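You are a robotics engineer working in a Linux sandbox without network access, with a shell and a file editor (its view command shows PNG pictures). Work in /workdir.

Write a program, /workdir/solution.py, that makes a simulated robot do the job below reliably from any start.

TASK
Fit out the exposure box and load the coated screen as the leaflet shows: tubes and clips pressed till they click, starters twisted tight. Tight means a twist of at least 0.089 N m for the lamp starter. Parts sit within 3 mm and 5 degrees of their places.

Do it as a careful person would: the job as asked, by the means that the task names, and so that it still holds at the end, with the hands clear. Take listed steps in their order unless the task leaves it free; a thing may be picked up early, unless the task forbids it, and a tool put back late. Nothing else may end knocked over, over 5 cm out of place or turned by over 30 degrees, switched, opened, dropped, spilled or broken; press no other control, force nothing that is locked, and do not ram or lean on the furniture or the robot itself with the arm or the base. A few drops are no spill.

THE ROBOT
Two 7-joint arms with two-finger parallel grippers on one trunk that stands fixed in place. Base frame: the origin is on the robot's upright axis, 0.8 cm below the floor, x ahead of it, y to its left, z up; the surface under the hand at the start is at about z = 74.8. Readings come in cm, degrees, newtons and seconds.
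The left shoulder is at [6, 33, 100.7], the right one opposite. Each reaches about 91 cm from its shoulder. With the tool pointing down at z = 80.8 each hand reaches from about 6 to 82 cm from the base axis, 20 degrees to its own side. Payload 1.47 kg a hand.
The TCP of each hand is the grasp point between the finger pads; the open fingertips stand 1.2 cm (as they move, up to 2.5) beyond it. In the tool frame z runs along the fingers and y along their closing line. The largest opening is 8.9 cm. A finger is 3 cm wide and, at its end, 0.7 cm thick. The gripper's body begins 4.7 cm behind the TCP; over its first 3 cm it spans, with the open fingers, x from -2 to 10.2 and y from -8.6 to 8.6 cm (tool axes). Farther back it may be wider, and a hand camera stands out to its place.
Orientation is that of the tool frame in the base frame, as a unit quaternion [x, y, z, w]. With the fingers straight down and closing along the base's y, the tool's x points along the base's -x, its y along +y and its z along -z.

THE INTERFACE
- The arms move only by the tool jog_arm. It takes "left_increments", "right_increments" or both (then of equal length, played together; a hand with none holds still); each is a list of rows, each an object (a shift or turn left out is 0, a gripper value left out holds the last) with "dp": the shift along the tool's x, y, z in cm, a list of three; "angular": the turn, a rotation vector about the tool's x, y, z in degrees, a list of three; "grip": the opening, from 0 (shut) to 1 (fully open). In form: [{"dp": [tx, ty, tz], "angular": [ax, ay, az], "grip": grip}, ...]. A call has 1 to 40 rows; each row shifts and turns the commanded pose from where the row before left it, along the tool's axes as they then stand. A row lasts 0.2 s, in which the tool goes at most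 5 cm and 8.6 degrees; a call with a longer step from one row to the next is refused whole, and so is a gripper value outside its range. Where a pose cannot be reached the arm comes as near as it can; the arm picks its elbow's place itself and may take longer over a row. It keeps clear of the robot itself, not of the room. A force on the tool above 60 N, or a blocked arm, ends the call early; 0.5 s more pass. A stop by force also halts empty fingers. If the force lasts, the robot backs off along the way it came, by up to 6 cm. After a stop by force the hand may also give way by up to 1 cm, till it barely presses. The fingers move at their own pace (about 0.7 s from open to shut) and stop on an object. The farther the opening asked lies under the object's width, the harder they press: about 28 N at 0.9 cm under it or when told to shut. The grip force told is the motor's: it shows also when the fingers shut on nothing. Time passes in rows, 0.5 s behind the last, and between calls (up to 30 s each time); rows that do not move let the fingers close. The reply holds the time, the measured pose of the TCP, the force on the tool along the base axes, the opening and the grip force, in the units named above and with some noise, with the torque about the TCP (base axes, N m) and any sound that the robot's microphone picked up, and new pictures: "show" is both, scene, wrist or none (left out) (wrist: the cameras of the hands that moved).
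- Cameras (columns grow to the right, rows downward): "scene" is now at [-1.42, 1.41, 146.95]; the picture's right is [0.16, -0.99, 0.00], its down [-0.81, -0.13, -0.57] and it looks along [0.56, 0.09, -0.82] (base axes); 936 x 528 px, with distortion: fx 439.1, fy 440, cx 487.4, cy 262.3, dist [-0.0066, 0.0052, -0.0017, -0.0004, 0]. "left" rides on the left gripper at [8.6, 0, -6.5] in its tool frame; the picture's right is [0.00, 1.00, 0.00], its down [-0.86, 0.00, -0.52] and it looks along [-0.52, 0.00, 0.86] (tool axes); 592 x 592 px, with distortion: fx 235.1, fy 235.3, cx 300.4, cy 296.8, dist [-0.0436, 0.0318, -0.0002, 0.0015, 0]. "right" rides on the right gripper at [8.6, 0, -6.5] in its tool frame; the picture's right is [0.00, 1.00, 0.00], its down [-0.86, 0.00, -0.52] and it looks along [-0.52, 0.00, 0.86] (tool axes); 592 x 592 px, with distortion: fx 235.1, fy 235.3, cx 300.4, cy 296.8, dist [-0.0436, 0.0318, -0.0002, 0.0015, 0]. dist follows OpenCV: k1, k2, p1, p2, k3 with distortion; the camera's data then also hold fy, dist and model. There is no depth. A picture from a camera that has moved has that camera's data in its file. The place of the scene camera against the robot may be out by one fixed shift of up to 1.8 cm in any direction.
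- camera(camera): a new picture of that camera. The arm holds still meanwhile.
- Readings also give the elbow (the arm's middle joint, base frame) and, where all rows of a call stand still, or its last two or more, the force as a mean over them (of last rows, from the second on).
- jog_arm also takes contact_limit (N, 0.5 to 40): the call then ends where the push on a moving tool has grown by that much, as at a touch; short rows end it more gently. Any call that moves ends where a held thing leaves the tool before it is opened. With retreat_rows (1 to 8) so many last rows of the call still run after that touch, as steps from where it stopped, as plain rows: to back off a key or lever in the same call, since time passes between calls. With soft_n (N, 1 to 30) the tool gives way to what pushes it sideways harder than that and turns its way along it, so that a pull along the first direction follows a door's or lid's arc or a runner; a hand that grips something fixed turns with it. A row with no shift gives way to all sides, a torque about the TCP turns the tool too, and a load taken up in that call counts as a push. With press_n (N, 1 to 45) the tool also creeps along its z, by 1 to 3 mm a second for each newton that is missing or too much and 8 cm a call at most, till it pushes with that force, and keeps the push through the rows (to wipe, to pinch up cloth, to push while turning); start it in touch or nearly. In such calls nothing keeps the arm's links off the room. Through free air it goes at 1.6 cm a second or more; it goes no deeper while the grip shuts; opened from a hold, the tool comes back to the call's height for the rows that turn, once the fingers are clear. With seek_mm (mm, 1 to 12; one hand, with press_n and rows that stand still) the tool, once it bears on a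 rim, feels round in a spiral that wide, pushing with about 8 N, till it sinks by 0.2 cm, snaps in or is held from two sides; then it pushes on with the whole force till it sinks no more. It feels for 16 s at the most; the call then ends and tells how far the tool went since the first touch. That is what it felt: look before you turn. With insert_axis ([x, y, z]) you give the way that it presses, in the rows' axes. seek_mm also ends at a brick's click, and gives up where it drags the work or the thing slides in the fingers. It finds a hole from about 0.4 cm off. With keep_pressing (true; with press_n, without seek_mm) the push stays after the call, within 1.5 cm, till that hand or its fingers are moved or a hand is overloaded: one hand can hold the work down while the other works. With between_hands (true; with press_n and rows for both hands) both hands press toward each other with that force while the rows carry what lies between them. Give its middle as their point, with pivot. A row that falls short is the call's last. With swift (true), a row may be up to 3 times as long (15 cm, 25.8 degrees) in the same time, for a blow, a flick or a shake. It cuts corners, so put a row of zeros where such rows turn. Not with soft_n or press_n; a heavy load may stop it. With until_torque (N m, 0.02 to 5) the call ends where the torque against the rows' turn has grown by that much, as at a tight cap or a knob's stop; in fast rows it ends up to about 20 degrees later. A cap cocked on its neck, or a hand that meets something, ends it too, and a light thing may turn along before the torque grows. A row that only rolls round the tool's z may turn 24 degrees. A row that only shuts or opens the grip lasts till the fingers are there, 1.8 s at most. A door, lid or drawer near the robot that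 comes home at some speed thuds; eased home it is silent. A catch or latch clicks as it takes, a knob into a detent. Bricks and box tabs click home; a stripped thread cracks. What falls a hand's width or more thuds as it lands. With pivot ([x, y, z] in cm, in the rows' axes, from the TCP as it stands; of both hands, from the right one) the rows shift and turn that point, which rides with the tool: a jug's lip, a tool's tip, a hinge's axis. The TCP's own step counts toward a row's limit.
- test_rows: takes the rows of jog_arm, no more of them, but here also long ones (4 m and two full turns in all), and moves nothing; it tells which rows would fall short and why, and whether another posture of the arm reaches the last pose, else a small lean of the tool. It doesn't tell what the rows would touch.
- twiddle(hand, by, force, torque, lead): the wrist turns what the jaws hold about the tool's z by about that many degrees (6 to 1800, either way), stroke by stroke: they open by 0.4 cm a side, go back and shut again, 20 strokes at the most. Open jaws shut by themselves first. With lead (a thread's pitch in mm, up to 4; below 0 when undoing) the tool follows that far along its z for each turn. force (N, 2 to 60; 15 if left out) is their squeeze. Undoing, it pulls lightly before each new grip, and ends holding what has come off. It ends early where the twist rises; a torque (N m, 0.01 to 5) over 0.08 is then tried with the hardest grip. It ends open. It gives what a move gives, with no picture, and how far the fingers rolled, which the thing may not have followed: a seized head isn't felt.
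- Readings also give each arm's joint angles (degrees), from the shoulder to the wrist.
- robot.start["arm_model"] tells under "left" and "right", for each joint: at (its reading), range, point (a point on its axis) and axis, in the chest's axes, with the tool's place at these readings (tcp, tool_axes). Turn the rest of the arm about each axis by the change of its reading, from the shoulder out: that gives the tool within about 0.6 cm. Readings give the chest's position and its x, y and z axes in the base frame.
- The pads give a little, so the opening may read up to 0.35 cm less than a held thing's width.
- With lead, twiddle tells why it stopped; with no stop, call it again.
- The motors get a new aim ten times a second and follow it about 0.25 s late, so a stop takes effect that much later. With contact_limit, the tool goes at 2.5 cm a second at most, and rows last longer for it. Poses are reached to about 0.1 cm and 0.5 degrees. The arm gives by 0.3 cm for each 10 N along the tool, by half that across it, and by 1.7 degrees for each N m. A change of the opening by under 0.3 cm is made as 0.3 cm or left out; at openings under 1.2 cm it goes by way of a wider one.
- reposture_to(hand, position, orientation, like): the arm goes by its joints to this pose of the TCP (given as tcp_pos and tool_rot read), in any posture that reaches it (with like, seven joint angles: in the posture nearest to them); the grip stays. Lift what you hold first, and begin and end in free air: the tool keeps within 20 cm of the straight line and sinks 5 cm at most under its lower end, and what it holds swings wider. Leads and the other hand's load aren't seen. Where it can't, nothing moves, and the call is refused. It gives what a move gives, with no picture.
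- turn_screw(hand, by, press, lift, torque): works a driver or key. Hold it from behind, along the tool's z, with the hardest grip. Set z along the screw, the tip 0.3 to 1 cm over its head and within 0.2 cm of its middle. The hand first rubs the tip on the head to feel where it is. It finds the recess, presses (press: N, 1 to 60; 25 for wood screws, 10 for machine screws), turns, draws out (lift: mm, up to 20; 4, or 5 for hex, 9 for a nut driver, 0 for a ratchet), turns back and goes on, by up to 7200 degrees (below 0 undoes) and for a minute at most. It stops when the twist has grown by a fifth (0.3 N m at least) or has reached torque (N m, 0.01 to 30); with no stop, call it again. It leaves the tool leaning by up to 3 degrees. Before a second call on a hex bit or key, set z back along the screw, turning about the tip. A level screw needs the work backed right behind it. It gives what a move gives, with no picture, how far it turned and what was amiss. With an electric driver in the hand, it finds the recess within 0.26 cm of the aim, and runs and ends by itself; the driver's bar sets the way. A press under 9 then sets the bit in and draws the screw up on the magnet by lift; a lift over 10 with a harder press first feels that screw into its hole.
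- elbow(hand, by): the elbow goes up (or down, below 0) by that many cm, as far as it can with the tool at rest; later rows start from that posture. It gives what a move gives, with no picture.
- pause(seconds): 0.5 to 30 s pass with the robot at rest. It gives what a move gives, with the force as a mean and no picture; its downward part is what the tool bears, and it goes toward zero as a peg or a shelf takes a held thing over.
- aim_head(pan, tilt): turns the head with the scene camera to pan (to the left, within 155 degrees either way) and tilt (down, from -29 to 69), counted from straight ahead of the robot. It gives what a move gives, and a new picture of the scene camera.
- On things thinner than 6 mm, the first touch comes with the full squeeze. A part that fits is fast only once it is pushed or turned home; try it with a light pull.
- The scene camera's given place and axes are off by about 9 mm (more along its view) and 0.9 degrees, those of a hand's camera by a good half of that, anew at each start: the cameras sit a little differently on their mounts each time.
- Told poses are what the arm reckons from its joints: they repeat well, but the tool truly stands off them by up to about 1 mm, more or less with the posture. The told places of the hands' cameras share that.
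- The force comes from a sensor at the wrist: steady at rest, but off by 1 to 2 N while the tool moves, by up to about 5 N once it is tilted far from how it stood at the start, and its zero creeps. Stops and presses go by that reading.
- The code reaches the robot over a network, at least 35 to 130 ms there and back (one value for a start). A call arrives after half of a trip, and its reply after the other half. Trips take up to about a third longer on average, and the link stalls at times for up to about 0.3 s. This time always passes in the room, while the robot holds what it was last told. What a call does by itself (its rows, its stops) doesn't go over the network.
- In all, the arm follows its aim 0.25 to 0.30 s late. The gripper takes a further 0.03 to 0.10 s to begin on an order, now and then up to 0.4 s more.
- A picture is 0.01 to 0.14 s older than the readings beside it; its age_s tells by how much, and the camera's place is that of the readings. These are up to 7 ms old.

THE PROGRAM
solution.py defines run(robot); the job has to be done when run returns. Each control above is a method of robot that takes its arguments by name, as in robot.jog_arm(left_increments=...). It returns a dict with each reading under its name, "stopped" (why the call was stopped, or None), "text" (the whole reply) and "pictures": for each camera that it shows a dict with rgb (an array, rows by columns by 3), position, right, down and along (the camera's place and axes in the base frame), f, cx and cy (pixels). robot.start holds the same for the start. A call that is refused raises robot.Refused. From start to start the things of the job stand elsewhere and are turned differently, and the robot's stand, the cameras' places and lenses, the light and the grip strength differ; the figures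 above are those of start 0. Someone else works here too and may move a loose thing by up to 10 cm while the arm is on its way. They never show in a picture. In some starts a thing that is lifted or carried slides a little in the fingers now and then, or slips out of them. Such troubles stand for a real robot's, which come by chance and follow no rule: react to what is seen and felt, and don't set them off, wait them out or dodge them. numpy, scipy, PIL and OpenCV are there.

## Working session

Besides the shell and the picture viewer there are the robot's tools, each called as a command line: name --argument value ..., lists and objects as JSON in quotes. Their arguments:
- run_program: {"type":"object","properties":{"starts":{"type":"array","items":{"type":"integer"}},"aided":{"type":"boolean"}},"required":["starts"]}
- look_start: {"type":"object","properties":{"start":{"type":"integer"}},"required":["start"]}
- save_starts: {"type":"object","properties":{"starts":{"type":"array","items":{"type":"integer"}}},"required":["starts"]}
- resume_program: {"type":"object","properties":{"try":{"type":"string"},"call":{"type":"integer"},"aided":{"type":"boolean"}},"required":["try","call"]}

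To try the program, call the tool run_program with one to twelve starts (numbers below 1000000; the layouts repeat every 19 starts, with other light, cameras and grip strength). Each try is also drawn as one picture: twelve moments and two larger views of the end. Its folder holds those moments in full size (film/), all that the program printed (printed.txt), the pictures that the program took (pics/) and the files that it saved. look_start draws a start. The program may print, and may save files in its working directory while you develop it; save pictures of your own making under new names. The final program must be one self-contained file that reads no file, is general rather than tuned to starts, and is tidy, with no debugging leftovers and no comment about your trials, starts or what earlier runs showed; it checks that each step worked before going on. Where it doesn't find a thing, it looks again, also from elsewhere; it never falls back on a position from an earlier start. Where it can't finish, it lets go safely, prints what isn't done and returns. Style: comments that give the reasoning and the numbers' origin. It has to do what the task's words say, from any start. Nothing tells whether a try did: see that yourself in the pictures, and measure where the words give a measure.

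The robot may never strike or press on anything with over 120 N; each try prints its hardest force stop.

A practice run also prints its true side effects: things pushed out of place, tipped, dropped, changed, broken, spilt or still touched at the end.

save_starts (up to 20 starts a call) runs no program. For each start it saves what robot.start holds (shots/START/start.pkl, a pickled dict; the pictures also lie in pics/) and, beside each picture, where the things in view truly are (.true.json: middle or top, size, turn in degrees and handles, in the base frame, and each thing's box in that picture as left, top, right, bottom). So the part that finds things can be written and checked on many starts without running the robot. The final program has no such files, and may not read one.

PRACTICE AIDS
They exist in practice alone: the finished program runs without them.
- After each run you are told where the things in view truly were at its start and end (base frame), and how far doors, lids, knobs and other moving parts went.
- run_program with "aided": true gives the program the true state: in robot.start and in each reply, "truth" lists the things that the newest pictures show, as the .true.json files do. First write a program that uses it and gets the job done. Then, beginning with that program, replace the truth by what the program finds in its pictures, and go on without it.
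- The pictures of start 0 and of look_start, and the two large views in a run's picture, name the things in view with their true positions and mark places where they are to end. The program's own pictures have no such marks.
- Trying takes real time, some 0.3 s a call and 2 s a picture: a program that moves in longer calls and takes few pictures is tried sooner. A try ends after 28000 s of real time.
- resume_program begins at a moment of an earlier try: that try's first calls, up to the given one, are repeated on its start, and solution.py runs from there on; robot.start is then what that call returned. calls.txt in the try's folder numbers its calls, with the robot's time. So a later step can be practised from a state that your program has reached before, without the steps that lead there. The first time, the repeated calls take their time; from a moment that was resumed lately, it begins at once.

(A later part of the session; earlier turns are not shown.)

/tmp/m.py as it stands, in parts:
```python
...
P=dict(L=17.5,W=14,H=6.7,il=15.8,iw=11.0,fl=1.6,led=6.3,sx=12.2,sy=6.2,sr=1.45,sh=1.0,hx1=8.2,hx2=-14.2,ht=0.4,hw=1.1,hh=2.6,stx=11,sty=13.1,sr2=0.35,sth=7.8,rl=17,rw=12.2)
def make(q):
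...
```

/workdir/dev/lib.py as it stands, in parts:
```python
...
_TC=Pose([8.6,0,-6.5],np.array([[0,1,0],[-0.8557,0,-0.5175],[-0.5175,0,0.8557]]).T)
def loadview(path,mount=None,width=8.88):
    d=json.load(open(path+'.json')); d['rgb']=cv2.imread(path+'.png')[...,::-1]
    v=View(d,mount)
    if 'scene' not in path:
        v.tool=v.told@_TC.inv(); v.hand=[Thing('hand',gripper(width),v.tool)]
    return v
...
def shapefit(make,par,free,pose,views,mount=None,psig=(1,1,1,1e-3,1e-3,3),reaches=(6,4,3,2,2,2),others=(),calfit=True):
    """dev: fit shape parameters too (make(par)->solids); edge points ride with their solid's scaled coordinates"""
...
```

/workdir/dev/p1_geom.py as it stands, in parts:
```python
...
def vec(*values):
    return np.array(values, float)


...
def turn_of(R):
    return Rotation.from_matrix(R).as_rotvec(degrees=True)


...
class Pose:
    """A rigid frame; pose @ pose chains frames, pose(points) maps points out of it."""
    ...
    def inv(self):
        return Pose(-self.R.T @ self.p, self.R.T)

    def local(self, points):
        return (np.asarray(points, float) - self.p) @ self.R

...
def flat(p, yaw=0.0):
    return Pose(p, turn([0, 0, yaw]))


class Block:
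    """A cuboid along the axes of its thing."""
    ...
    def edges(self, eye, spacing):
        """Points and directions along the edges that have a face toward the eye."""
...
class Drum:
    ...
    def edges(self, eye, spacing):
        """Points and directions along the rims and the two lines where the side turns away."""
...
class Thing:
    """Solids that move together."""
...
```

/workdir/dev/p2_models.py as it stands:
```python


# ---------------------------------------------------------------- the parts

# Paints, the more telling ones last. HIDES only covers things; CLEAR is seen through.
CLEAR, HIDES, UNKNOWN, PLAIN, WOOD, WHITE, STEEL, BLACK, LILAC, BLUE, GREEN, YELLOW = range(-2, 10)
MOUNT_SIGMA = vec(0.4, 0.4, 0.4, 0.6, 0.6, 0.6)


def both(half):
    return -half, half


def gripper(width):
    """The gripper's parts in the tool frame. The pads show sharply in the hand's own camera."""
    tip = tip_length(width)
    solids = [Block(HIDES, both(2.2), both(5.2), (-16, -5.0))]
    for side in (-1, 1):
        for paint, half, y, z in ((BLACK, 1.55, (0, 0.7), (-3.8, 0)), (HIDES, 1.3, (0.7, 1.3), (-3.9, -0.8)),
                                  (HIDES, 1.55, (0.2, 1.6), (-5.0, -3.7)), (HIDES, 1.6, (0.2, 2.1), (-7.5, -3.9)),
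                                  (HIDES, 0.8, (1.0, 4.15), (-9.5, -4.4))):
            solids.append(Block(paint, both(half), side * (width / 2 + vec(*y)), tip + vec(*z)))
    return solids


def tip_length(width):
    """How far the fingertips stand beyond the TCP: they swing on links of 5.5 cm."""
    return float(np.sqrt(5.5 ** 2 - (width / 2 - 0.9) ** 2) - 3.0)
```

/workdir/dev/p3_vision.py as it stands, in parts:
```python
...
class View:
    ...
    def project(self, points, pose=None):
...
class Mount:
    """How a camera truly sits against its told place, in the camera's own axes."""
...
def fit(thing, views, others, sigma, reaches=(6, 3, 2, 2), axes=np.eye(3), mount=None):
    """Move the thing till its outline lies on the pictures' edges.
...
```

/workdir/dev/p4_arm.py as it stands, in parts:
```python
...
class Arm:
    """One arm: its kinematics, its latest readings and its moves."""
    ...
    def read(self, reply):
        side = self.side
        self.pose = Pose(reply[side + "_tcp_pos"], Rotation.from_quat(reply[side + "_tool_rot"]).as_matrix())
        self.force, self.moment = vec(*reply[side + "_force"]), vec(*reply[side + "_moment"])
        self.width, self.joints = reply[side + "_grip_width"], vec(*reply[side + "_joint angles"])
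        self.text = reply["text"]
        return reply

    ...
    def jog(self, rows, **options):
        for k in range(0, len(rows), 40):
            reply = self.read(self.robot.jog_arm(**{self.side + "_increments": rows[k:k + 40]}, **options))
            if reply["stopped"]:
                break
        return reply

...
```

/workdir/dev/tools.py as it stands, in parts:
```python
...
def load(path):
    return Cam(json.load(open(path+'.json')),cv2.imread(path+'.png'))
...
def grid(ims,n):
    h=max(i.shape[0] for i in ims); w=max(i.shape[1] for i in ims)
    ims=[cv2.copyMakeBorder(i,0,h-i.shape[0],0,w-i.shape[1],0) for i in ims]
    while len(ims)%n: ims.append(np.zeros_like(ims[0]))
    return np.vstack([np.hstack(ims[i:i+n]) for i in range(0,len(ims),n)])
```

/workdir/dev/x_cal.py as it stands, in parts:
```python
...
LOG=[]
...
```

run_program --starts '[0,2,7]' --aided true

```text
start 0: the program ran to its end; ended at 112 s after 53 calls; force stops 0; side effects: none; picture: runs/006_start0/film.png
truly, at the start (base frame, cm): exposure box middle [46.5, 22.0, 78.7], turned -6.0 degrees; acrylic pane middle [35.3, 63.0, 77.0], turned -90.0 degrees; coated screen middle [67.6, 64.8, 76.5], turned 40.0 degrees; pressure pad middle [65.3, -19.4, 78.2], turned 102.0 degrees; steel weight middle [50.3, -0.9, 78.6], turned 90.0 degrees; steel weight middle [50.3, -8.9, 78.6], turned 90.0 degrees; lamp tube middle [28.7, -11.3, 76.7], turned -90.0 degrees; lamp tube middle [33.4, -11.3, 76.7], turned -90.0 degrees; lamp tube middle [38.1, -11.3, 76.7], turned -90.0 degrees; lamp starter middle [55.2, -17.6, 76.5], turned 155.0 degrees; lamp starter middle [44.1, -5.3, 77.2], turned 90.0 degrees; lamp starter middle [45.1, -9.1, 76.5],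 turned -77.0 degrees; pane clip middle [42.7, -15.7, 76.4], turned 90.0 degrees; pane clip middle [44.0, -22.9, 76.4], turned 90.0 degrees; pane clip middle [50.6, -16.6, 76.4], turned 90.0 degrees; pane clip middle [54.7, -31.6, 75.8], turned -8.0 degrees
truly, at the end (base frame, cm): exposure box middle [46.5, 22.0, 78.7], turned -6.0 degrees; acrylic pane middle [35.3, 63.0, 77.0], turned -90.0 degrees; coated screen middle [67.6, 64.8, 76.5], turned 40.0 degrees; pressure pad middle [65.3, -19.4, 78.2], turned 102.0 degrees; steel weight middle [50.3, -0.9, 78.6], turned 90.0 degrees; steel weight middle [50.3, -8.9, 78.6], turned 90.0 degrees; lamp tube middle [28.7, -11.3, 76.7], turned -90.0 degrees; lamp tube middle [33.4, -11.3, 76.7], turned -90.0 degrees; lamp tube middle [38.1, -11.3, 76.7], turned -90.0 degrees; lamp starter middle [55.2, -17.6, 76.5], turned 155.0 degrees; lamp starter middle [44.1, -5.3, 77.2], turned 90.0 degrees; lamp starter middle [45.1, -9.1, 76.5], turned -77.0 degrees; pane clip middle [42.7, -15.7, 76.4], turned 90.0 degrees; pane clip middle [44.0, -22.9, 76.4], turned 90.0 degrees; pane clip middle [50.6, -16.6, 76.4], turned 90.0 degrees; pane clip middle [54.7, -31.6, 75.8], turned -8.0 degrees
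box [46.5, 22.0, 78.7] -6.0 74.8
touch floor 1.95 [46.56 21.95 78.86] [-0.2  0.   0. ] -0.2 tip z 76.36051138741064 stopped in row 12 (left hand): the force on the tool changed by as much as was asked; the commanded pose now lies on the row's line, as far along as the tool got
touch 8.88 [ 45.06 -55.07  76.06] [ 0.3 -0.1  0.5] 0.4 tip z 74.85067701405559 stopped in row 23 (right hand): the force on the tool changed by as much as was asked; the commanded pose now lies on the row's line, as far along as the tool got
touch 1.95 [ 44.97 -55.    77.37] [0.3 0.5 0.1] 0.1 tip z 74.87051138741064 stopped in row 9 (right hand): the force on the tool changed by as much as was asked; the commanded pose now lies on the row's line, as far along as the tool got
time_s: 112.1
left_tcp_pos: [8.07, 68.18, 107.85]
left_tool_rot: [0.704, 0.71, -0.002, 0.004]
left_force: [-0.2, 0.4, 0.1]
left_moment: [-0.04, -0.02, 0.0]
left_grip_width: 1.95
left_grip_force: 0.1
left_joint angles: [-89.1, -24.1, 1.8, 122.0, 1.0, 82.6, 2.9]
left_elbow: [6.07, 25.79, 129.58]
right_tcp_pos: [44.96, -54.95, 82.76]
right_tool_rot: [-0.704, 0.71, -0.001, -0.001]
right_force: [-0.2, 0.0, 0.0]
right_moment: [-0.02, -0.02, 0.0]
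right_grip_width: 1.95
right_grip_force: 0.1
right_joint angles: [-94.9, 20.4, 66.4, 131.2, -27.7, 43.7, 81.3]
right_elbow: [9.8, -45.49, 127.41]
right joints allow a turn about the tool's z of: [100.0, -280.0]
chest position: [-0.01, 0.01, 100.69]
chest axes: [[1.0, 0.0, 0.0001], [0.0, 1.0, 0.0], [-0.0001, 0.0, 1.0]]
head pan, tilt: [9.1, 55.6]

start 2: the program ran to its end; ended at 114 s after 53 calls; force stops 0; side effects: none; picture: runs/006_start2/film.png
truly, at the start (base frame, cm): exposure box middle [63.0, 26.4, 78.7], turned 170.0 degrees; acrylic pane middle [64.7, 69.6, 77.0], turned -104.0 degrees; coated screen middle [87.1, 64.1, 76.5], turned -104.0 degrees; pressure pad middle [73.3, -9.6, 78.2], turned -101.0 degrees; steel weight middle [65.6, 2.7, 78.6], turned 79.0 degrees; steel weight middle [64.0, -5.2, 78.6], turned 79.0 degrees; lamp tube middle [42.3, -3.4, 76.7], turned -101.0 degrees; lamp tube middle [46.9, -4.3, 76.7], turned -101.0 degrees; lamp tube middle [51.5, -5.2, 76.7], turned -101.0 degrees; lamp starter middle [49.5, 8.8, 76.5], turned -4.0 degrees; lamp starter middle [58.6, -0.4, 77.2], turned 79.0 degrees; lamp starter middle [55.6, -6.1, 76.5], turned 31.0 degrees; pane clip middle [56.9, -12.2, 76.4], turned -115.0 degrees; pane clip middle [43.9, -18.5, 76.2], turned -161.0 degrees; pane clip middle [62.8, -12.8, 76.4], turned 79.0 degrees; pane clip middle [63.3, -30.6, 75.8], turned -53.0 degrees
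truly, at the end (base frame, cm): exposure box middle [63.0, 26.4, 78.7], turned 170.0 degrees; acrylic pane middle [64.7, 69.6, 77.0], turned -104.0 degrees; coated screen middle [87.1, 64.1, 76.5], turned -104.0 degrees; pressure pad middle [73.3, -9.6, 78.2], turned -101.0 degrees; steel weight middle [65.6, 2.7, 78.6], turned 79.0 degrees; steel weight middle [64.0, -5.2, 78.6], turned 79.0 degrees; lamp tube middle [42.3, -3.4, 76.7], turned -101.0 degrees; lamp tube middle [46.9, -4.3, 76.7], turned -101.0 degrees; lamp tube middle [51.5, -5.2, 76.7], turned -101.0 degrees; lamp starter middle [49.5, 8.8, 76.5], turned -4.0 degrees; lamp starter middle [58.6, -0.4, 77.2], turned 79.0 degrees; lamp starter middle [55.6, -6.1, 76.5], turned 31.0 degrees; pane clip middle [56.9, -12.2, 76.4], turned -115.0 degrees; pane clip middle [43.9, -18.5, 76.2], turned -161.0 degrees; pane clip middle [62.8, -12.8, 76.4], turned 79.0 degrees; pane clip middle [63.3, -30.6, 75.8], turned -53.0 degrees
box [63.0, 26.4, 78.7] 170.0 74.8
touch floor 1.95 [62.99 26.37 78.84] [-0.2  0.1  0.5] 0.2 tip z 76.34051138741064 stopped in row 12 (left hand): the force on the tool changed by as much as was asked; the commanded pose now lies on the row's line, as far along as the tool got
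touch 8.88 [ 44.96 -55.06  76.05] [0.2 0.4 0.2] -0.1 tip z 74.84067701405559 stopped in row 23 (right hand): the force on the tool changed by as much as was asked; the commanded pose now lies on the row's line, as far along as the tool got
touch 2.01 [ 45.05 -54.99  77.34] [ 0.4 -0.1  0.2] -0.4 tip z 74.84100236406671 stopped in row 10 (right hand): the force on the tool changed by as much as was asked; the commanded pose now lies on the row's line, as far along as the tool got
time_s: 114.4
left_tcp_pos: [7.97, 67.96, 107.98]
left_tool_rot: [0.707, 0.707, -0.001, 0.0]
left_force: [-0.1, 0.2, 0.0]
left_moment: [-0.01, 0.0, 0.0]
left_grip_width: 1.95
left_grip_force: 0.1
left_joint angles: [-59.9, -26.9, -20.7, 122.2, -9.2, 83.4, 12.6]
left_elbow: [-0.11, 26.22, 129.0]
right_tcp_pos: [44.95, -55.0, 82.79]
right_tool_rot: [-0.707, 0.707, 0.002, 0.0]
right_force: [-0.1, 0.5, -0.1]
right_moment: [-0.08, -0.02, -0.01]
right_grip_width: 2.01
right_grip_force: 0.2
right_joint angles: [-94.7, 20.7, 66.2, 130.8, -27.5, 44.3, 80.6]
right_elbow: [9.8, -45.7, 127.39]
right joints allow a turn about the tool's z of: [110.0, -280.0]
chest position: [0.0, -0.01, 100.72]
chest axes: [[1.0, 0.0, 0.0001], [0.0, 1.0, -0.0001], [-0.0001, 0.0001, 1.0]]
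head pan, tilt: [10.3, 50.7]

start 7: the program ran to its end; ended at 116 s after 52 calls; force stops 0; side effects: none; picture: runs/006_start7/film.png
truly, at the start (base frame, cm): exposure box middle [56.5, 11.4, 77.5], turned -90.0 degrees; acrylic pane middle [47.2, 51.2, 75.8], turned -87.0 degrees; coated screen middle [70.1, 52.5, 75.3], turned -87.0 degrees; pressure pad middle [71.7, -22.2, 77.0], turned -90.0 degrees; steel weight middle [61.7, -11.6, 77.4], turned 90.0 degrees; steel weight middle [62.4, -22.0, 77.4], turned 140.0 degrees; lamp tube middle [40.1, -22.1, 75.5], turned -90.0 degrees; lamp tube middle [44.8, -22.1, 75.5], turned -90.0 degrees; lamp tube middle [49.5, -22.1, 75.5], turned -90.0 degrees; lamp starter middle [36.3, -26.6, 75.3], turned 90.0 degrees; lamp starter middle [55.5, -16.0, 76.0], turned 90.0 degrees; lamp starter middle [55.5, -21.4, 76.0], turned 90.0 degrees; pane clip middle [55.9, -11.1, 75.2], turned -62.0 degrees; pane clip middle [52.6, -37.0, 74.9], turned -71.0 degrees; pane clip middle [63.7, -31.5, 75.2], turned 9.0 degrees; pane clip middle [72.4, -43.1, 74.6], turned -145.0 degrees
truly, at the end (base frame, cm): exposure box middle [56.5, 11.4, 77.5], turned -90.0 degrees; acrylic pane middle [47.2, 51.2, 75.8], turned -87.0 degrees; coated screen middle [70.1, 52.5, 75.3], turned -87.0 degrees; pressure pad middle [71.7, -22.2, 77.0], turned -90.0 degrees; steel weight middle [61.7, -11.6, 77.4], turned 90.0 degrees; steel weight middle [62.4, -22.0, 77.4], turned 140.0 degrees; lamp tube middle [40.1, -22.1, 75.5], turned -90.0 degrees; lamp tube middle [44.8, -22.1, 75.5], turned -90.0 degrees; lamp tube middle [49.5, -22.1, 75.5], turned -90.0 degrees; lamp starter middle [36.3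, -26.6, 75.3], turned 90.0 degrees; lamp starter middle [55.5, -16.0, 76.0], turned 90.0 degrees; lamp starter middle [55.5, -21.4, 76.0], turned 90.0 degrees; pane clip middle [55.9, -11.1, 75.2], turned -62.0 degrees; pane clip middle [52.6, -37.0, 74.9], turned -71.0 degrees; pane clip middle [63.7, -31.5, 75.2], turned 9.0 degrees; pane clip middle [72.4, -43.1, 74.6], turned -145.0 degrees
box [56.5, 11.4, 77.5] -90.0 73.6
touch floor 1.96 [56.55 11.41 77.66] [0.1 0.1 0.3] 0.3 tip z 75.16058184895893 stopped in row 12 (left hand): the force on the tool changed by as much as was asked; the commanded pose now lies on the row's line, as far along as the tool got
touch 8.88 [ 45.01 -55.05  74.83] [-0.2 -0.2  0.8] -0.3 tip z 73.62067701405559 stopped in row 23 (right hand): the force on the tool changed by as much as was asked; the commanded pose now lies on the row's line, as far along as the tool got
touch 1.99 [ 44.98 -55.06  76.1 ] [-0.4 -0.5  0.7] 0.5 tip z 73.60082051574963 stopped in row 11 (right hand): the force on the tool changed by as much as was asked; the commanded pose now lies on the row's line, as far along as the tool got
time_s: 115.7
left_tcp_pos: [8.2, 68.16, 108.23]
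left_tool_rot: [0.708, 0.706, 0.001, -0.001]
left_force: [-0.3, 0.1, 0.0]
left_moment: [-0.02, -0.04, -0.01]
left_grip_width: 1.96
left_grip_force: 0.0
left_joint angles: [-61.1, -26.4, -19.5, 121.6, -8.6, 83.4, 12.1]
left_elbow: [0.29, 26.31, 129.09]
right_tcp_pos: [45.02, -54.98, 81.66]
right_tool_rot: [0.709, -0.705, 0.0, -0.001]
right_force: [-0.1, -0.2, 0.0]
right_moment: [0.03, -0.02, -0.01]
right_grip_width: 1.99
right_grip_force: 0.0
right_joint angles: [-90.2, 20.2, 61.1, 131.5, -26.9, 41.6, 79.8]
right_elbow: [10.59, -45.5, 127.31]
right joints allow a turn about the tool's z of: [110.0, -280.0]
chest position: [0.01, 0.01, 100.71]
chest axes: [[1.0, 0.0, 0.0], [0.0, 1.0, 0.0], [0.0, 0.0, 1.0]]
head pan, tilt: [11.1, 53.3]
```

```bash
cd /workdir
cat > /tmp/c6.py <<'E'
import sys; sys.path.insert(0,'dev')
from lib import *
exec(open('/tmp/m.py').read().split("cal={}")[0].split("D='runs")[1].split('\n',1)[1])
TR={0:([46.5,22,74.8],-6),2:([63,26.4,74.8],170),7:([56.5,11.4,73.6],-90)}
for s in (0,2,7):
    D=f'runs/006_start{s}/'; LOG=pickle.load(open(D+'log.pkl','rb'))
    fs=sorted(f[:-5] for f in glob.glob(D+'pics/*.json') if '000_' not in f and 'true' not in f)
    print(len(fs),len(LOG))
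    for l in LOG:
        m=Pose(l['p'],l['R']).inv()@Pose(l['cam'],l['camR'])
        if s==0: print(l['side'],m.p,turn_of(_TC.R.T@m.R),l['moved'])
E
python3 /tmp/c6.py
```

```text
17 17Traceback (most recent call last):
  File "/tmp/c6.py", line 11, in <module>
    if s==0: print(l['side'],m.p,turn_of(_TC.R.T@m.R),l['moved'])
                                         ^^^
NameError: name '_TC' is not defined
```

```bash
cd /workdir && sed -i 's/_TC/TC/g' dev/lib.py /tmp/c6.py && python3 /tmp/c6.py
```

```text
17 17
left [ 8.67  0.04 -6.51] [-0.03 -0.07 -0.1 ] [ 0.    0.05  0.   -0.02  0.11  0.25]
left [ 8.63  0.06 -6.52] [-0.02  0.    0.08] [-0.02  0.01  0.   -0.16  0.02 -0.07]
left [ 8.67  0.03 -6.53] [ 0.03 -0.    0.03] [-0.04  0.03 -0.03  0.11  0.12  0.23]
left [ 8.69  0.04 -6.53] [ 0.03 -0.05  0.01] [-0.05 -0.11  0.   -0.2   0.03 -0.16]
left [ 8.66  0.02 -6.53] [0.05 0.01 0.08] [ 0.01 -0.03  0.    0.02  0.16 -0.16]
left [ 8.67  0.03 -6.53] [0.02 0.01 0.04] [ 0.03 -0.01  0.02 -0.15  0.2  -0.04]
left [ 8.67  0.03 -6.53] [ 0.04 -0.02  0.01] [ 0.01 -0.01 -0.01  0.02  0.16 -0.  ]
left [ 8.68  0.04 -6.54] [ 0.06  0.01 -0.04] [ 0.02  0.    0.    0.01 -0.03 -0.15]
left [ 8.68  0.07 -6.54] [ 0.03 -0.01 -0.  ] [ 0.01 -0.01  0.    0.    0.    0.  ]
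right [ 8.58 -0.09 -6.41] [-0.01  0.07 -0.01] [ 0.   -0.03 -0.01  0.    0.    0.  ]
right [ 8.57 -0.03 -6.41] [-0.05 -0.02 -0.06] [-0.03  0.   -0.01 -0.14 -0.07 -0.22]
right [ 8.57 -0.07 -6.45] [-0.02  0.04  0.02] [ 0.1   0.01 -0.01  0.    0.    0.  ]
right [ 8.58 -0.04 -6.44] [ 0.12 -0.01 -0.04] [-0.01  0.01  0.   -0.09 -0.02 -0.17]
right [ 8.56 -0.06 -6.4 ] [ 0.08 -0.   -0.  ] [-0.02  0.    0.    0.    0.    0.  ]
right [ 8.58 -0.04 -6.4 ] [-0.    0.03  0.09] [ 0.11 -0.04 -0.03 -0.07  0.14  0.03]
right [ 8.56 -0.06 -6.43] [ 0.13 -0.01 -0.02] [-0.11  0.02  0.08 -0.07 -0.21 -0.05]
right [ 8.57 -0.07 -6.42] [ 0.03  0.04 -0.06] [-0.06  0.06  0.01  0.03  0.12 -0.22]
17 17
17 17
```

```bash
cd /workdir && cat > /tmp/c6.py <<'E'
import sys; sys.path.insert(0,'dev')
from lib import *
exec(open('/tmp/m.py').read().split("cal={}")[0].split("D='runs")[1].split('\n',1)[1])
P.update(led=6.1,fl=1.55)
TR={0:([46.5,22,74.8],-6),2:([63,26.4,74.8],170),7:([56.5,11.4,73.6],-90)}
CAL={}
for s in (0,2,7):
    D=f'runs/006_start{s}/'; LOG=pickle.load(open(D+'log.pkl','rb'))
    fs=sorted(f[:-5] for f in glob.glob(D+'pics/*.json') if '000_' not in f and 'true' not in f)
    for side in ('left','right'):
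        m=Mount(); V=[]
        for f,l in zip(fs,LOG):
            if l['side']==side:
                v=loadview(f,m); v.tool=Pose(l['p'],l['R']); v.w=l['w']; v.hand=[Thing('hand',[Block(HIDES,*zip(b.middle-b.half,b.middle+b.half)) for b in gripper(l['w'])],v.tool)]; v.name=f; V.append(v)
        th=Thing('b',make(P),flat(*TR[s]))
        th,sh=fit(th,V,[],(1,1,1,.01,.01,2),(14,10,6,4,3,2,2),mount=m)
        print(s,side,th.pose.p,'%.2f'%th.pose.yaw,'%.2f'%sh,m.error.p,turn_of(m.error.R))
        par,pose=shapefit(make,P,['il','iw','fl','led','sx','sy','sr','sh','stx','sty','sr2','sth','H','W'],th.pose,V,m,reaches=(2,2),psig=(1,1,1e-3,1e-3,1e-3,1))
        CAL[s,side]=(m.error.p,m.error.R,[(v.name,v.tool.p,v.tool.R,v.w) for v in V])
pickle.dump(CAL,open('tmp/cal6.pkl','wb'))
E
time python3 /tmp/c6.py
```

```text
Traceback (most recent call last):
  File "/tmp/c6.py", line 16, in <module>
    th,sh=fit(th,V,[],(1,1,1,.01,.01,2),(14,10,6,4,3,2,2),mount=m)
          ~~~^^^^^^^^^^^^^^^^^^^^^^^^^^^^^^^^^^^^^^^^^^^^^^^^^^^^^
  File "all_src", line 406, in fit
  File "all_src", line 335, in outline
ValueError: not enough values to unpack (expected 2, got 0)

real	0m0.780s
user	0m0.773s
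sys	0m0.121s
```

```bash
cd /workdir && python3 - <<'E'
s=open('/tmp/c6.py').read()
s=s.replace("for b in gripper(l['w'])],v.tool)]","for b in gripper(l['w'])]+[Block(BLACK,(0,.1),(0,.1),(-12,-11.9))],v.tool)]")
open('/tmp/c6.py','w').write(s)
E
time python3 /tmp/c6.py
```

```text
0 left [46.55 22.09 74.85] -6.15 0.84 [-0.19  0.16  0.32] [ 0.24  0.37 -0.26]
n 3967 med|res| 0.14 pose [46.54 22.09 74.85] yaw -6.13 [-0. -0.  1.] cal [-0.2   0.14  0.31] [ 0.2   0.39 -0.26]
{'il': 15.8, 'iw': 10.99, 'fl': 1.6, 'led': 6.03, 'sx': 12.22, 'sy': 6.2, 'sr': 1.45, 'sh': 1.02, 'stx': 11.01, 'sty': 13.11, 'sr2': 0.32, 'sth': 7.79, 'H': 6.7, 'W': 13.99}
0 right [46.51 22.15 74.75] -5.92 0.82 [ 0.42 -0.44 -0.27] [-0.19  0.03 -0.55]
n 3651 med|res| 0.15 pose [46.5  22.15 74.75] yaw -5.93 [-0. -0.  1.] cal [ 0.42 -0.49 -0.3 ] [-0.29  0.04 -0.55]
{'il': 15.81, 'iw': 11.0, 'fl': 1.6, 'led': 6.05, 'sx': 12.23, 'sy': 6.22, 'sr': 1.44, 'sh': 0.99, 'stx': 11.02, 'sty': 13.14, 'sr2': 0.34, 'sth': 7.73, 'H': 6.69, 'W': 14.0}
2 left [63.   26.44 74.78] 170.05 0.81 [ 0.45 -0.17 -0.07] [ 0.13  0.39 -0.03]
n 3964 med|res| 0.16 pose [63.   26.44 74.78] yaw 170.07 [-0.  0.  1.] cal [ 0.43 -0.19 -0.07] [ 0.09  0.42 -0.04]
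{'il': 15.81, 'iw': 10.98, 'fl': 1.61, 'led': 6.01, 'sx': 12.21, 'sy': 6.2, 'sr': 1.43, 'sh': 0.9, 'stx': 11.01, 'sty': 13.1, 'sr2': 0.32, 'sth': 7.82, 'H': 6.69, 'W': 13.99}
2 right [63.02 26.44 74.87] 169.99 0.81 [ 0.41 -0.13  1.  ] [-0.27 -0.23 -0.43]
n 2748 med|res| 0.18 pose [63.01 26.42 75.22] yaw 170.04 [-0. -0.  1.] cal [ 0.41 -0.11  1.08] [-0.23 -0.23 -0.45]
{'il': 15.8, 'iw': 11.0, 'fl': 1.18, 'led': 5.75, 'sx': 12.2, 'sy': 6.21, 'sr': 1.41, 'sh': 1.05, 'stx': 11.01, 'sty': 13.1, 'sr2': 0.34, 'sth': 7.34, 'H': 6.28, 'W': 13.99}
7 left [56.5  11.32 73.58] -90.25 0.78 [-0.18  0.11  0.33] [0.15 0.21 0.11]
n 3896 med|res| 0.18 pose [56.5  11.32 73.58] yaw -90.28 [-0.  0.  1.] cal [-0.18  0.1   0.31] [0.13 0.2  0.13]
{'il': 15.81, 'iw': 11.02, 'fl': 1.58, 'led': 5.99, 'sx': 12.22, 'sy': 6.22, 'sr': 1.44, 'sh': 0.64, 'stx': 11.01, 'sty': 13.11, 'sr2': 0.33, 'sth': 7.76, 'H': 6.71, 'W': 14.0}
7 right [56.41 11.54 73.5 ] -90.04 0.75 [-0.   -0.27 -0.12] [-0.3   0.34 -0.25]
n 3760 med|res| 0.30 pose [56.41 11.54 73.5 ] yaw -90.01 [ 0. -0.  1.] cal [-0.02 -0.3  -0.14] [-0.37  0.37 -0.27]
{'il': 15.83, 'iw': 11.02, 'fl': 1.55, 'led': 6.11, 'sx': 12.21, 'sy': 6.21, 'sr': 1.43, 'sh': 0.88, 'stx': 11.03, 'sty': 13.12, 'sr2': 0.33, 'sth': 7.74, 'H': 6.7, 'W': 14.0}
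real	0m18.819s
user	0m26.637s
sys	0m0.197s
```

```bash
cd /workdir && cat > /tmp/pd.py <<'E'
import sys; sys.path.insert(0,'dev')
from lib import *
CAL=pickle.load(open('tmp/cal6.pkl','rb'))
ims=[]
for key in ((0,'left'),(2,'left'),(0,'right')):
    p,R,L=CAL[key]; m=Mount(); m.error=Pose(p,R)
    for name,tp,tR,w in (L[0],L[-1]) if key[1]=='left' else (L[0],L[3]):
        v=loadview(name,m); T=Pose(tp,tR)
        im=cv2.resize(np.clip(v.rgb[...,::-1]*1.8,0,255).astype(np.uint8),None,fx=5,fy=5,interpolation=cv2.INTER_CUBIC)
        tip=tip_length(w)
        for s in (-1,1):
            b=Block(BLACK,both(1.55),s*(w/2+vec(0,0.7)),tip+vec(-3.8,0))
            l,_=b.edges(T.local(v.pose.p),0.15)
            for q in v.project(T(l)): cv2.circle(im,(int(round((q[0]+.5)*5-.5)),int(round((q[1]+.5)*5-.5))),1,(0,0,255),-1)
        c=v.project(T([0,w/2,tip-1.5]))*5
        ims.append(cv2.getRectSubPix(im,(500,500),(float(c[0]),float(c[1])))[::-1,::-1])
cv2.imwrite('tmp/a.png',grid(ims,3))
E
python3 /tmp/pd.py
```

```text
(no output)
```

View /workdir/tmp/a.png

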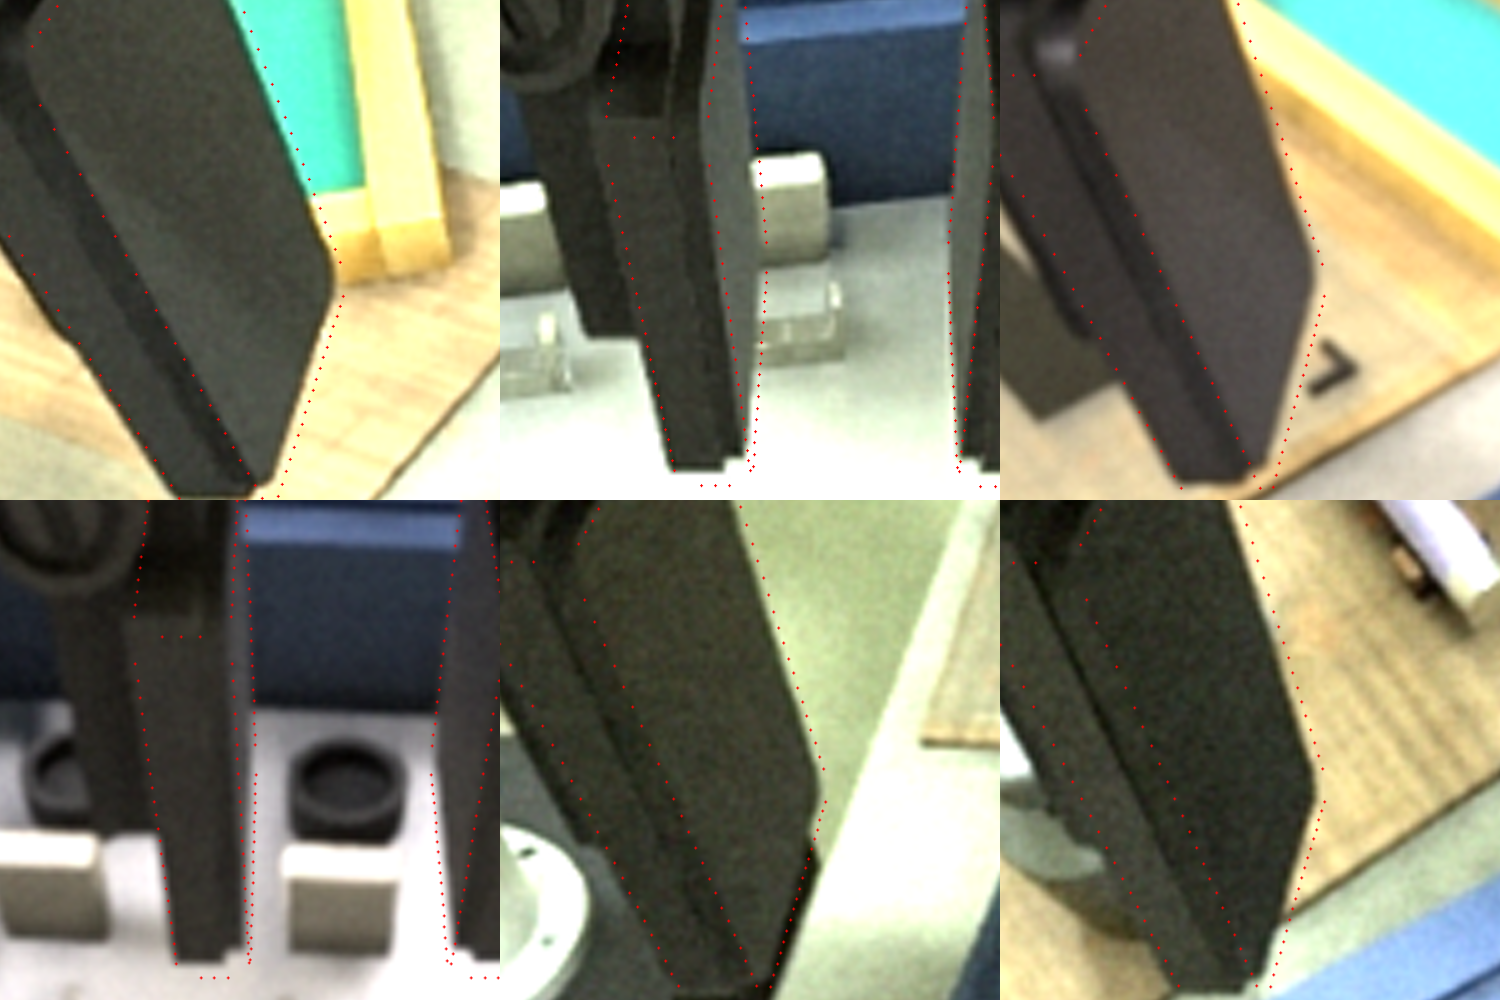

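```bash
cd /workdir && cat > /tmp/pd.py <<'E'
import sys; sys.path.insert(0,'dev')
from lib import *
CAL=pickle.load(open('tmp/cal6.pkl','rb'))
Q=dict(a1=1.55,a2=1.5,y0=0.0,y1=0.2,y2=0.7,t1=-0.15,t2=-0.25)
def mk(q,width):
    tip=tip_length(width); solids=[Block(HIDES, both(2.2), both(5.2), (-16, -5.0))]
    for side in (-1,1):
        for paint, half, y, z in ((BLACK, q['a1'], (q['y1'], q['y2']), (-3.8, q['t1'])),(BLACK, q['a2'], (q['y0'], q['y1']), (-3.8, q['t2'])), (HIDES, 1.3, (0.7, 1.3), (-3.9, -0.8)),
                                  (HIDES, 1.55, (0.2, 1.6), (-5.0, -3.7)), (HIDES, 1.6, (0.2, 2.1), (-7.5, -3.9)),
                                  (HIDES, 0.8, (1.0, 4.15), (-9.5, -4.4))):
            solids.append(Block(paint, both(half), side * (width / 2 + vec(*y)), tip + vec(*z)))
    return solids
for key in CAL:
    p,R,L=CAL[key]; m=Mount(); m.error=Pose(p,R)
    for sel in (lambda w:w>8,lambda w:w<3):
        V=[]
        for name,tp,tR,w in L:
            if sel(w):
                v=loadview(name,m); v.told=Pose(tp,tR).inv()@v.told; v.hand=[]; V.append(v); ww=w
        if V:
            print(key,ww,end=' ')
            shapefit(lambda q:mk(q,ww),Q,['a1','a2','y0','y2','t1','t2'],Pose(),V,None,psig=(1e-3,.1,1e-3,1e-3,1e-3,1e-3),reaches=(4,3,2,2))
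E
python3 /tmp/pd.py
```

```text
(0, 'left') 8.88 n 706 med|res| 0.14 pose [-0.  0.  0.] yaw -0.00 [-0. -0.  1.]
{'a1': 1.74, 'a2': 1.59, 'y0': 0.08, 'y2': 0.61, 't1': -0.31, 't2': -0.05}
(0, 'left') 1.95 n 101 med|res| 0.06 pose [-0.    0.02 -0.  ] yaw 0.00 [-0.  0.  1.]
{'a1': 0.27, 'a2': 0.95, 'y0': -0.03, 'y2': 1.01, 't1': 1.41, 't2': -0.58}
(0, 'right') 8.88 n 722 med|res| 0.19 pose [-0.  0.  0.] yaw 0.00 [-0.  0.  1.]
{'a1': 1.48, 'a2': 1.66, 'y0': 0.12, 'y2': 0.81, 't1': -0.05, 't2': 0.07}
(2, 'left') 8.88 n 850 med|res| 0.20 pose [-0.  0.  0.] yaw 0.00 [0. 0. 1.]
{'a1': 1.2, 'a2': 1.72, 'y0': 0.14, 'y2': 0.98, 't1': 0.14, 't2': 0.04}
(2, 'left') 1.95 n 123 med|res| 0.06 pose [0.   0.05 0.  ] yaw -0.00 [ 0. -0.  1.]
{'a1': 2.14, 'a2': 0.67, 'y0': -0.04, 'y2': 0.57, 't1': 0.52, 't2': -0.88}
(2, 'right') 8.88 n 788 med|res| 0.33 pose [-0.    0.03 -0.  ] yaw 0.00 [-0.  0.  1.]
{'a1': 1.44, 'a2': 1.64, 'y0': 0.09, 'y2': 0.81, 't1': -0.15, 't2': -0.07}
(7, 'left') 8.88 n 706 med|res| 0.27 pose [-0.    0.02  0.  ] yaw 0.00 [ 0. -0.  1.]
{'a1': 1.79, 'a2': 1.56, 'y0': 0.06, 'y2': 0.56, 't1': -0.24, 't2': -0.05}
(7, 'left') 1.96 n 147 med|res| 0.01 pose [-0.    0.01 -0.  ] yaw -0.00 [-0. -0.  1.]
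{'a1': 2.16, 'a2': 1.01, 'y0': -0.04, 'y2': 0.55, 't1': 1.17, 't2': -0.53}
(7, 'right') 8.88 n 962 med|res| 0.21 pose [-0.    0.06  0.  ] yaw -0.00 [-0. -0.  1.]
{'a1': 1.25, 'a2': 1.72, 'y0': 0.17, 'y2': 1.0, 't1': 0.19, 't2': 0.14}
```

```bash
cd /workdir && python3 - <<'E'
s=open('/tmp/pd.py').read()
s=s.replace("(BLACK, q['a1'], (q['y1'], q['y2']), (-3.8, q['t1'])),(BLACK, q['a2'], (q['y0'], q['y1']), (-3.8, q['t2']))","(BLACK, q['a1'], (q['y0'], q['y2']), (-3.8, q['t1']))").replace("['a1','a2','y0','y2','t1','t2']","['y0','y2','t1']").replace("a1=1.55","a1=1.5")
open('/tmp/pd.py','w').write(s)
E
python3 /tmp/pd.py | paste - - | sed 's/yaw.*\]//'
```

```text
(0, 'left') 8.88 n 687 med|res| 0.17 pose [-0.  0. -0.] 	{'y0': 0.04, 'y2': 0.79, 't1': -0.13}
(0, 'left') 1.95 n 109 med|res| 0.06 pose [-0.    0.03 -0.  ] 	{'y0': 0.03, 'y2': 0.74, 't1': -0.14}
(0, 'right') 8.88 n 671 med|res| 0.20 pose [-0.    0.01 -0.  ] 	{'y0': 0.05, 'y2': 0.8, 't1': -0.05}
(2, 'left') 8.88 n 669 med|res| 0.21 pose [-0.    0.01 -0.  ] 	{'y0': 0.04, 'y2': 0.77, 't1': -0.12}
(2, 'left') 1.95 n 106 med|res| 0.07 pose [0.   0.01 0.  ] 	{'y0': 0.04, 'y2': 0.72, 't1': -0.16}
(2, 'right') 8.88 n 731 med|res| 0.34 pose [-0.    0.03  0.  ] 	{'y0': 0.02, 'y2': 0.76, 't1': -0.17}
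(7, 'left') 8.88 n 687 med|res| 0.34 pose [-0.    0.02 -0.  ] 	{'y0': 0.03, 'y2': 0.78, 't1': -0.12}
(7, 'left') 1.96 n 109 med|res| 0.05 pose [0.   0.02 0.  ] 	{'y0': 0.01, 'y2': 0.71, 't1': -0.18}
(7, 'right') 8.88 n 687 med|res| 0.23 pose [-0.    0.06 -0.  ] 	{'y0': 0.07, 'y2': 0.82, 't1': -0.03}
```

```bash
cd /workdir && sed -i 's/((BLACK, 1.55, (0, 0.7), (-3.8, 0)), (HIDES, 1.3, (0.7, 1.3)/((BLACK, 1.5, (0.04, 0.78), (-3.8, -0.12)), (HIDES, 1.3, (0.7, 1.3)/' dev/p2_models.py && cat >> dev/lib.py <<'E'
def cal0(side):
    p,R,_=pickle.load(open(_d+'/../tmp/cal6.pkl','rb'))[0,side]; m=Mount(); m.error=Pose(p,R); return m
def ortho(v,pose,w,h,res=0.05):
    a=(np.arange(int(w/res))+0.5)*res-w/2; b=(np.arange(int(h/res))+0.5)*res-h/2
    Pn=pose(np.stack([*np.meshgrid(a,-b),np.zeros((len(b),len(a)))],-1)); m=v.project(Pn).astype(np.float32)
    return cv2.remap(v.rgb[...,::-1].astype(np.uint8),m,None,cv2.INTER_CUBIC)
E
python3 - <<'E'
import sys; sys.path.insert(0,'dev')
from lib import *
print(pickle.load(open('tmp/cal4.pkl','rb'))['left'][0],cal0('left').error.p)
fs=sorted(f for f in glob.glob('runs/004_start0/pics/*_left.png') if 30<int(os.path.basename(f)[:3])<75)
print([os.path.basename(f)[:3] for f in fs])
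cv2.imwrite('tmp/a.png',grid([cv2.imread(f)[::-1,::-1] for f in fs[0:16:3]],3))
E
```

```text
[-0.36  0.1   0.43] [-0.2   0.14  0.31]
['033', '036', '038', '041', '044', '046', '049', '051', '054', '056', '059', '061', '064', '066', '069', '071']
```

View /workdir/tmp/a.png

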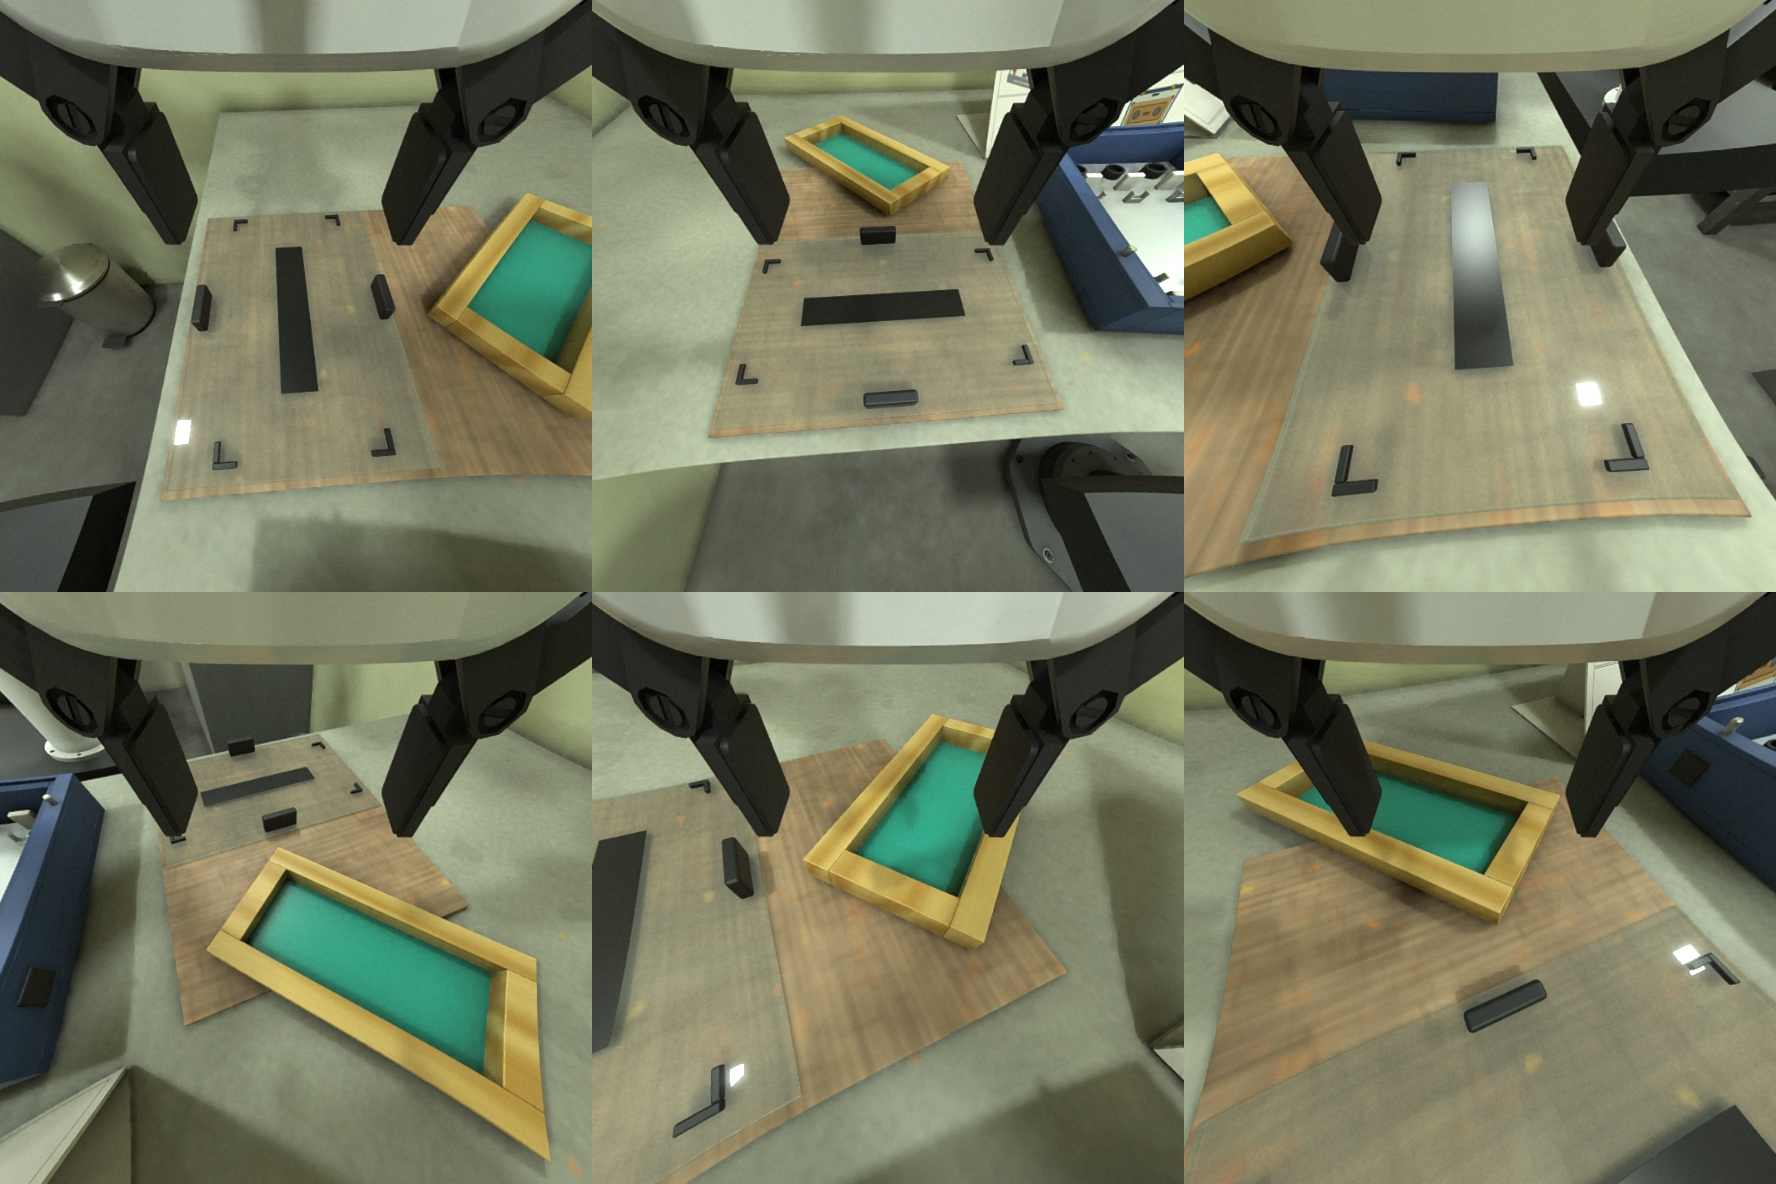

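```bash
cd /workdir && python3 - <<'E'
import sys; sys.path.insert(0,'dev')
from lib import *
D='runs/004_start0/pics/'
def gridded(v,pose,w,h,res):
    im=ortho(v,pose,w,h,res)
    for x in range(-int(w/2),int(w/2)+1):
        for y in range(-int(h/2),int(h/2)+1):
            cv2.circle(im,(int((x+w/2)/res),int((h/2-y)/res)),2 if x%5==0 and y%5==0 else 0,(0,0,255),-1)
    return im
m=cal0('left'); r=cal0('right')
ims=[gridded(loadview(D+'041_left',m),flat([35.3,63,75.8],-90),38,28,0.045),gridded(loadview(D+'056_left',m),flat([67.6,64.8,77.6],40),38,28,0.045)]
print(sorted(os.path.basename(f)[:3] for f in glob.glob(D+'*right.png')))
ims+=[gridded(loadview(D+f'{i}_right',r),flat([65.3,-19.4,78.6],102),38,18,0.045) for i in (118,123)]
cv2.imwrite('tmp/a.png',grid(ims,2))
E
```

```text
['000', '078', '080', '083', '085', '087', '089', '092', '094', '096', '099', '101', '103', '106', '108', '111', '113', '115', '118', '120', '122', '125']Traceback (most recent call last):
  File "<stdin>", line 13, in <module>
  File "/workdir/dev/lib.py", line 9, in loadview
    d=json.load(open(path+'.json')); d['rgb']=cv2.imread(path+'.png')[...,::-1]
                ~~~~^^^^^^^^^^^^^^
FileNotFoundError: [Errno 2] No such file or directory: 'runs/004_start0/pics/123_right.json'
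```

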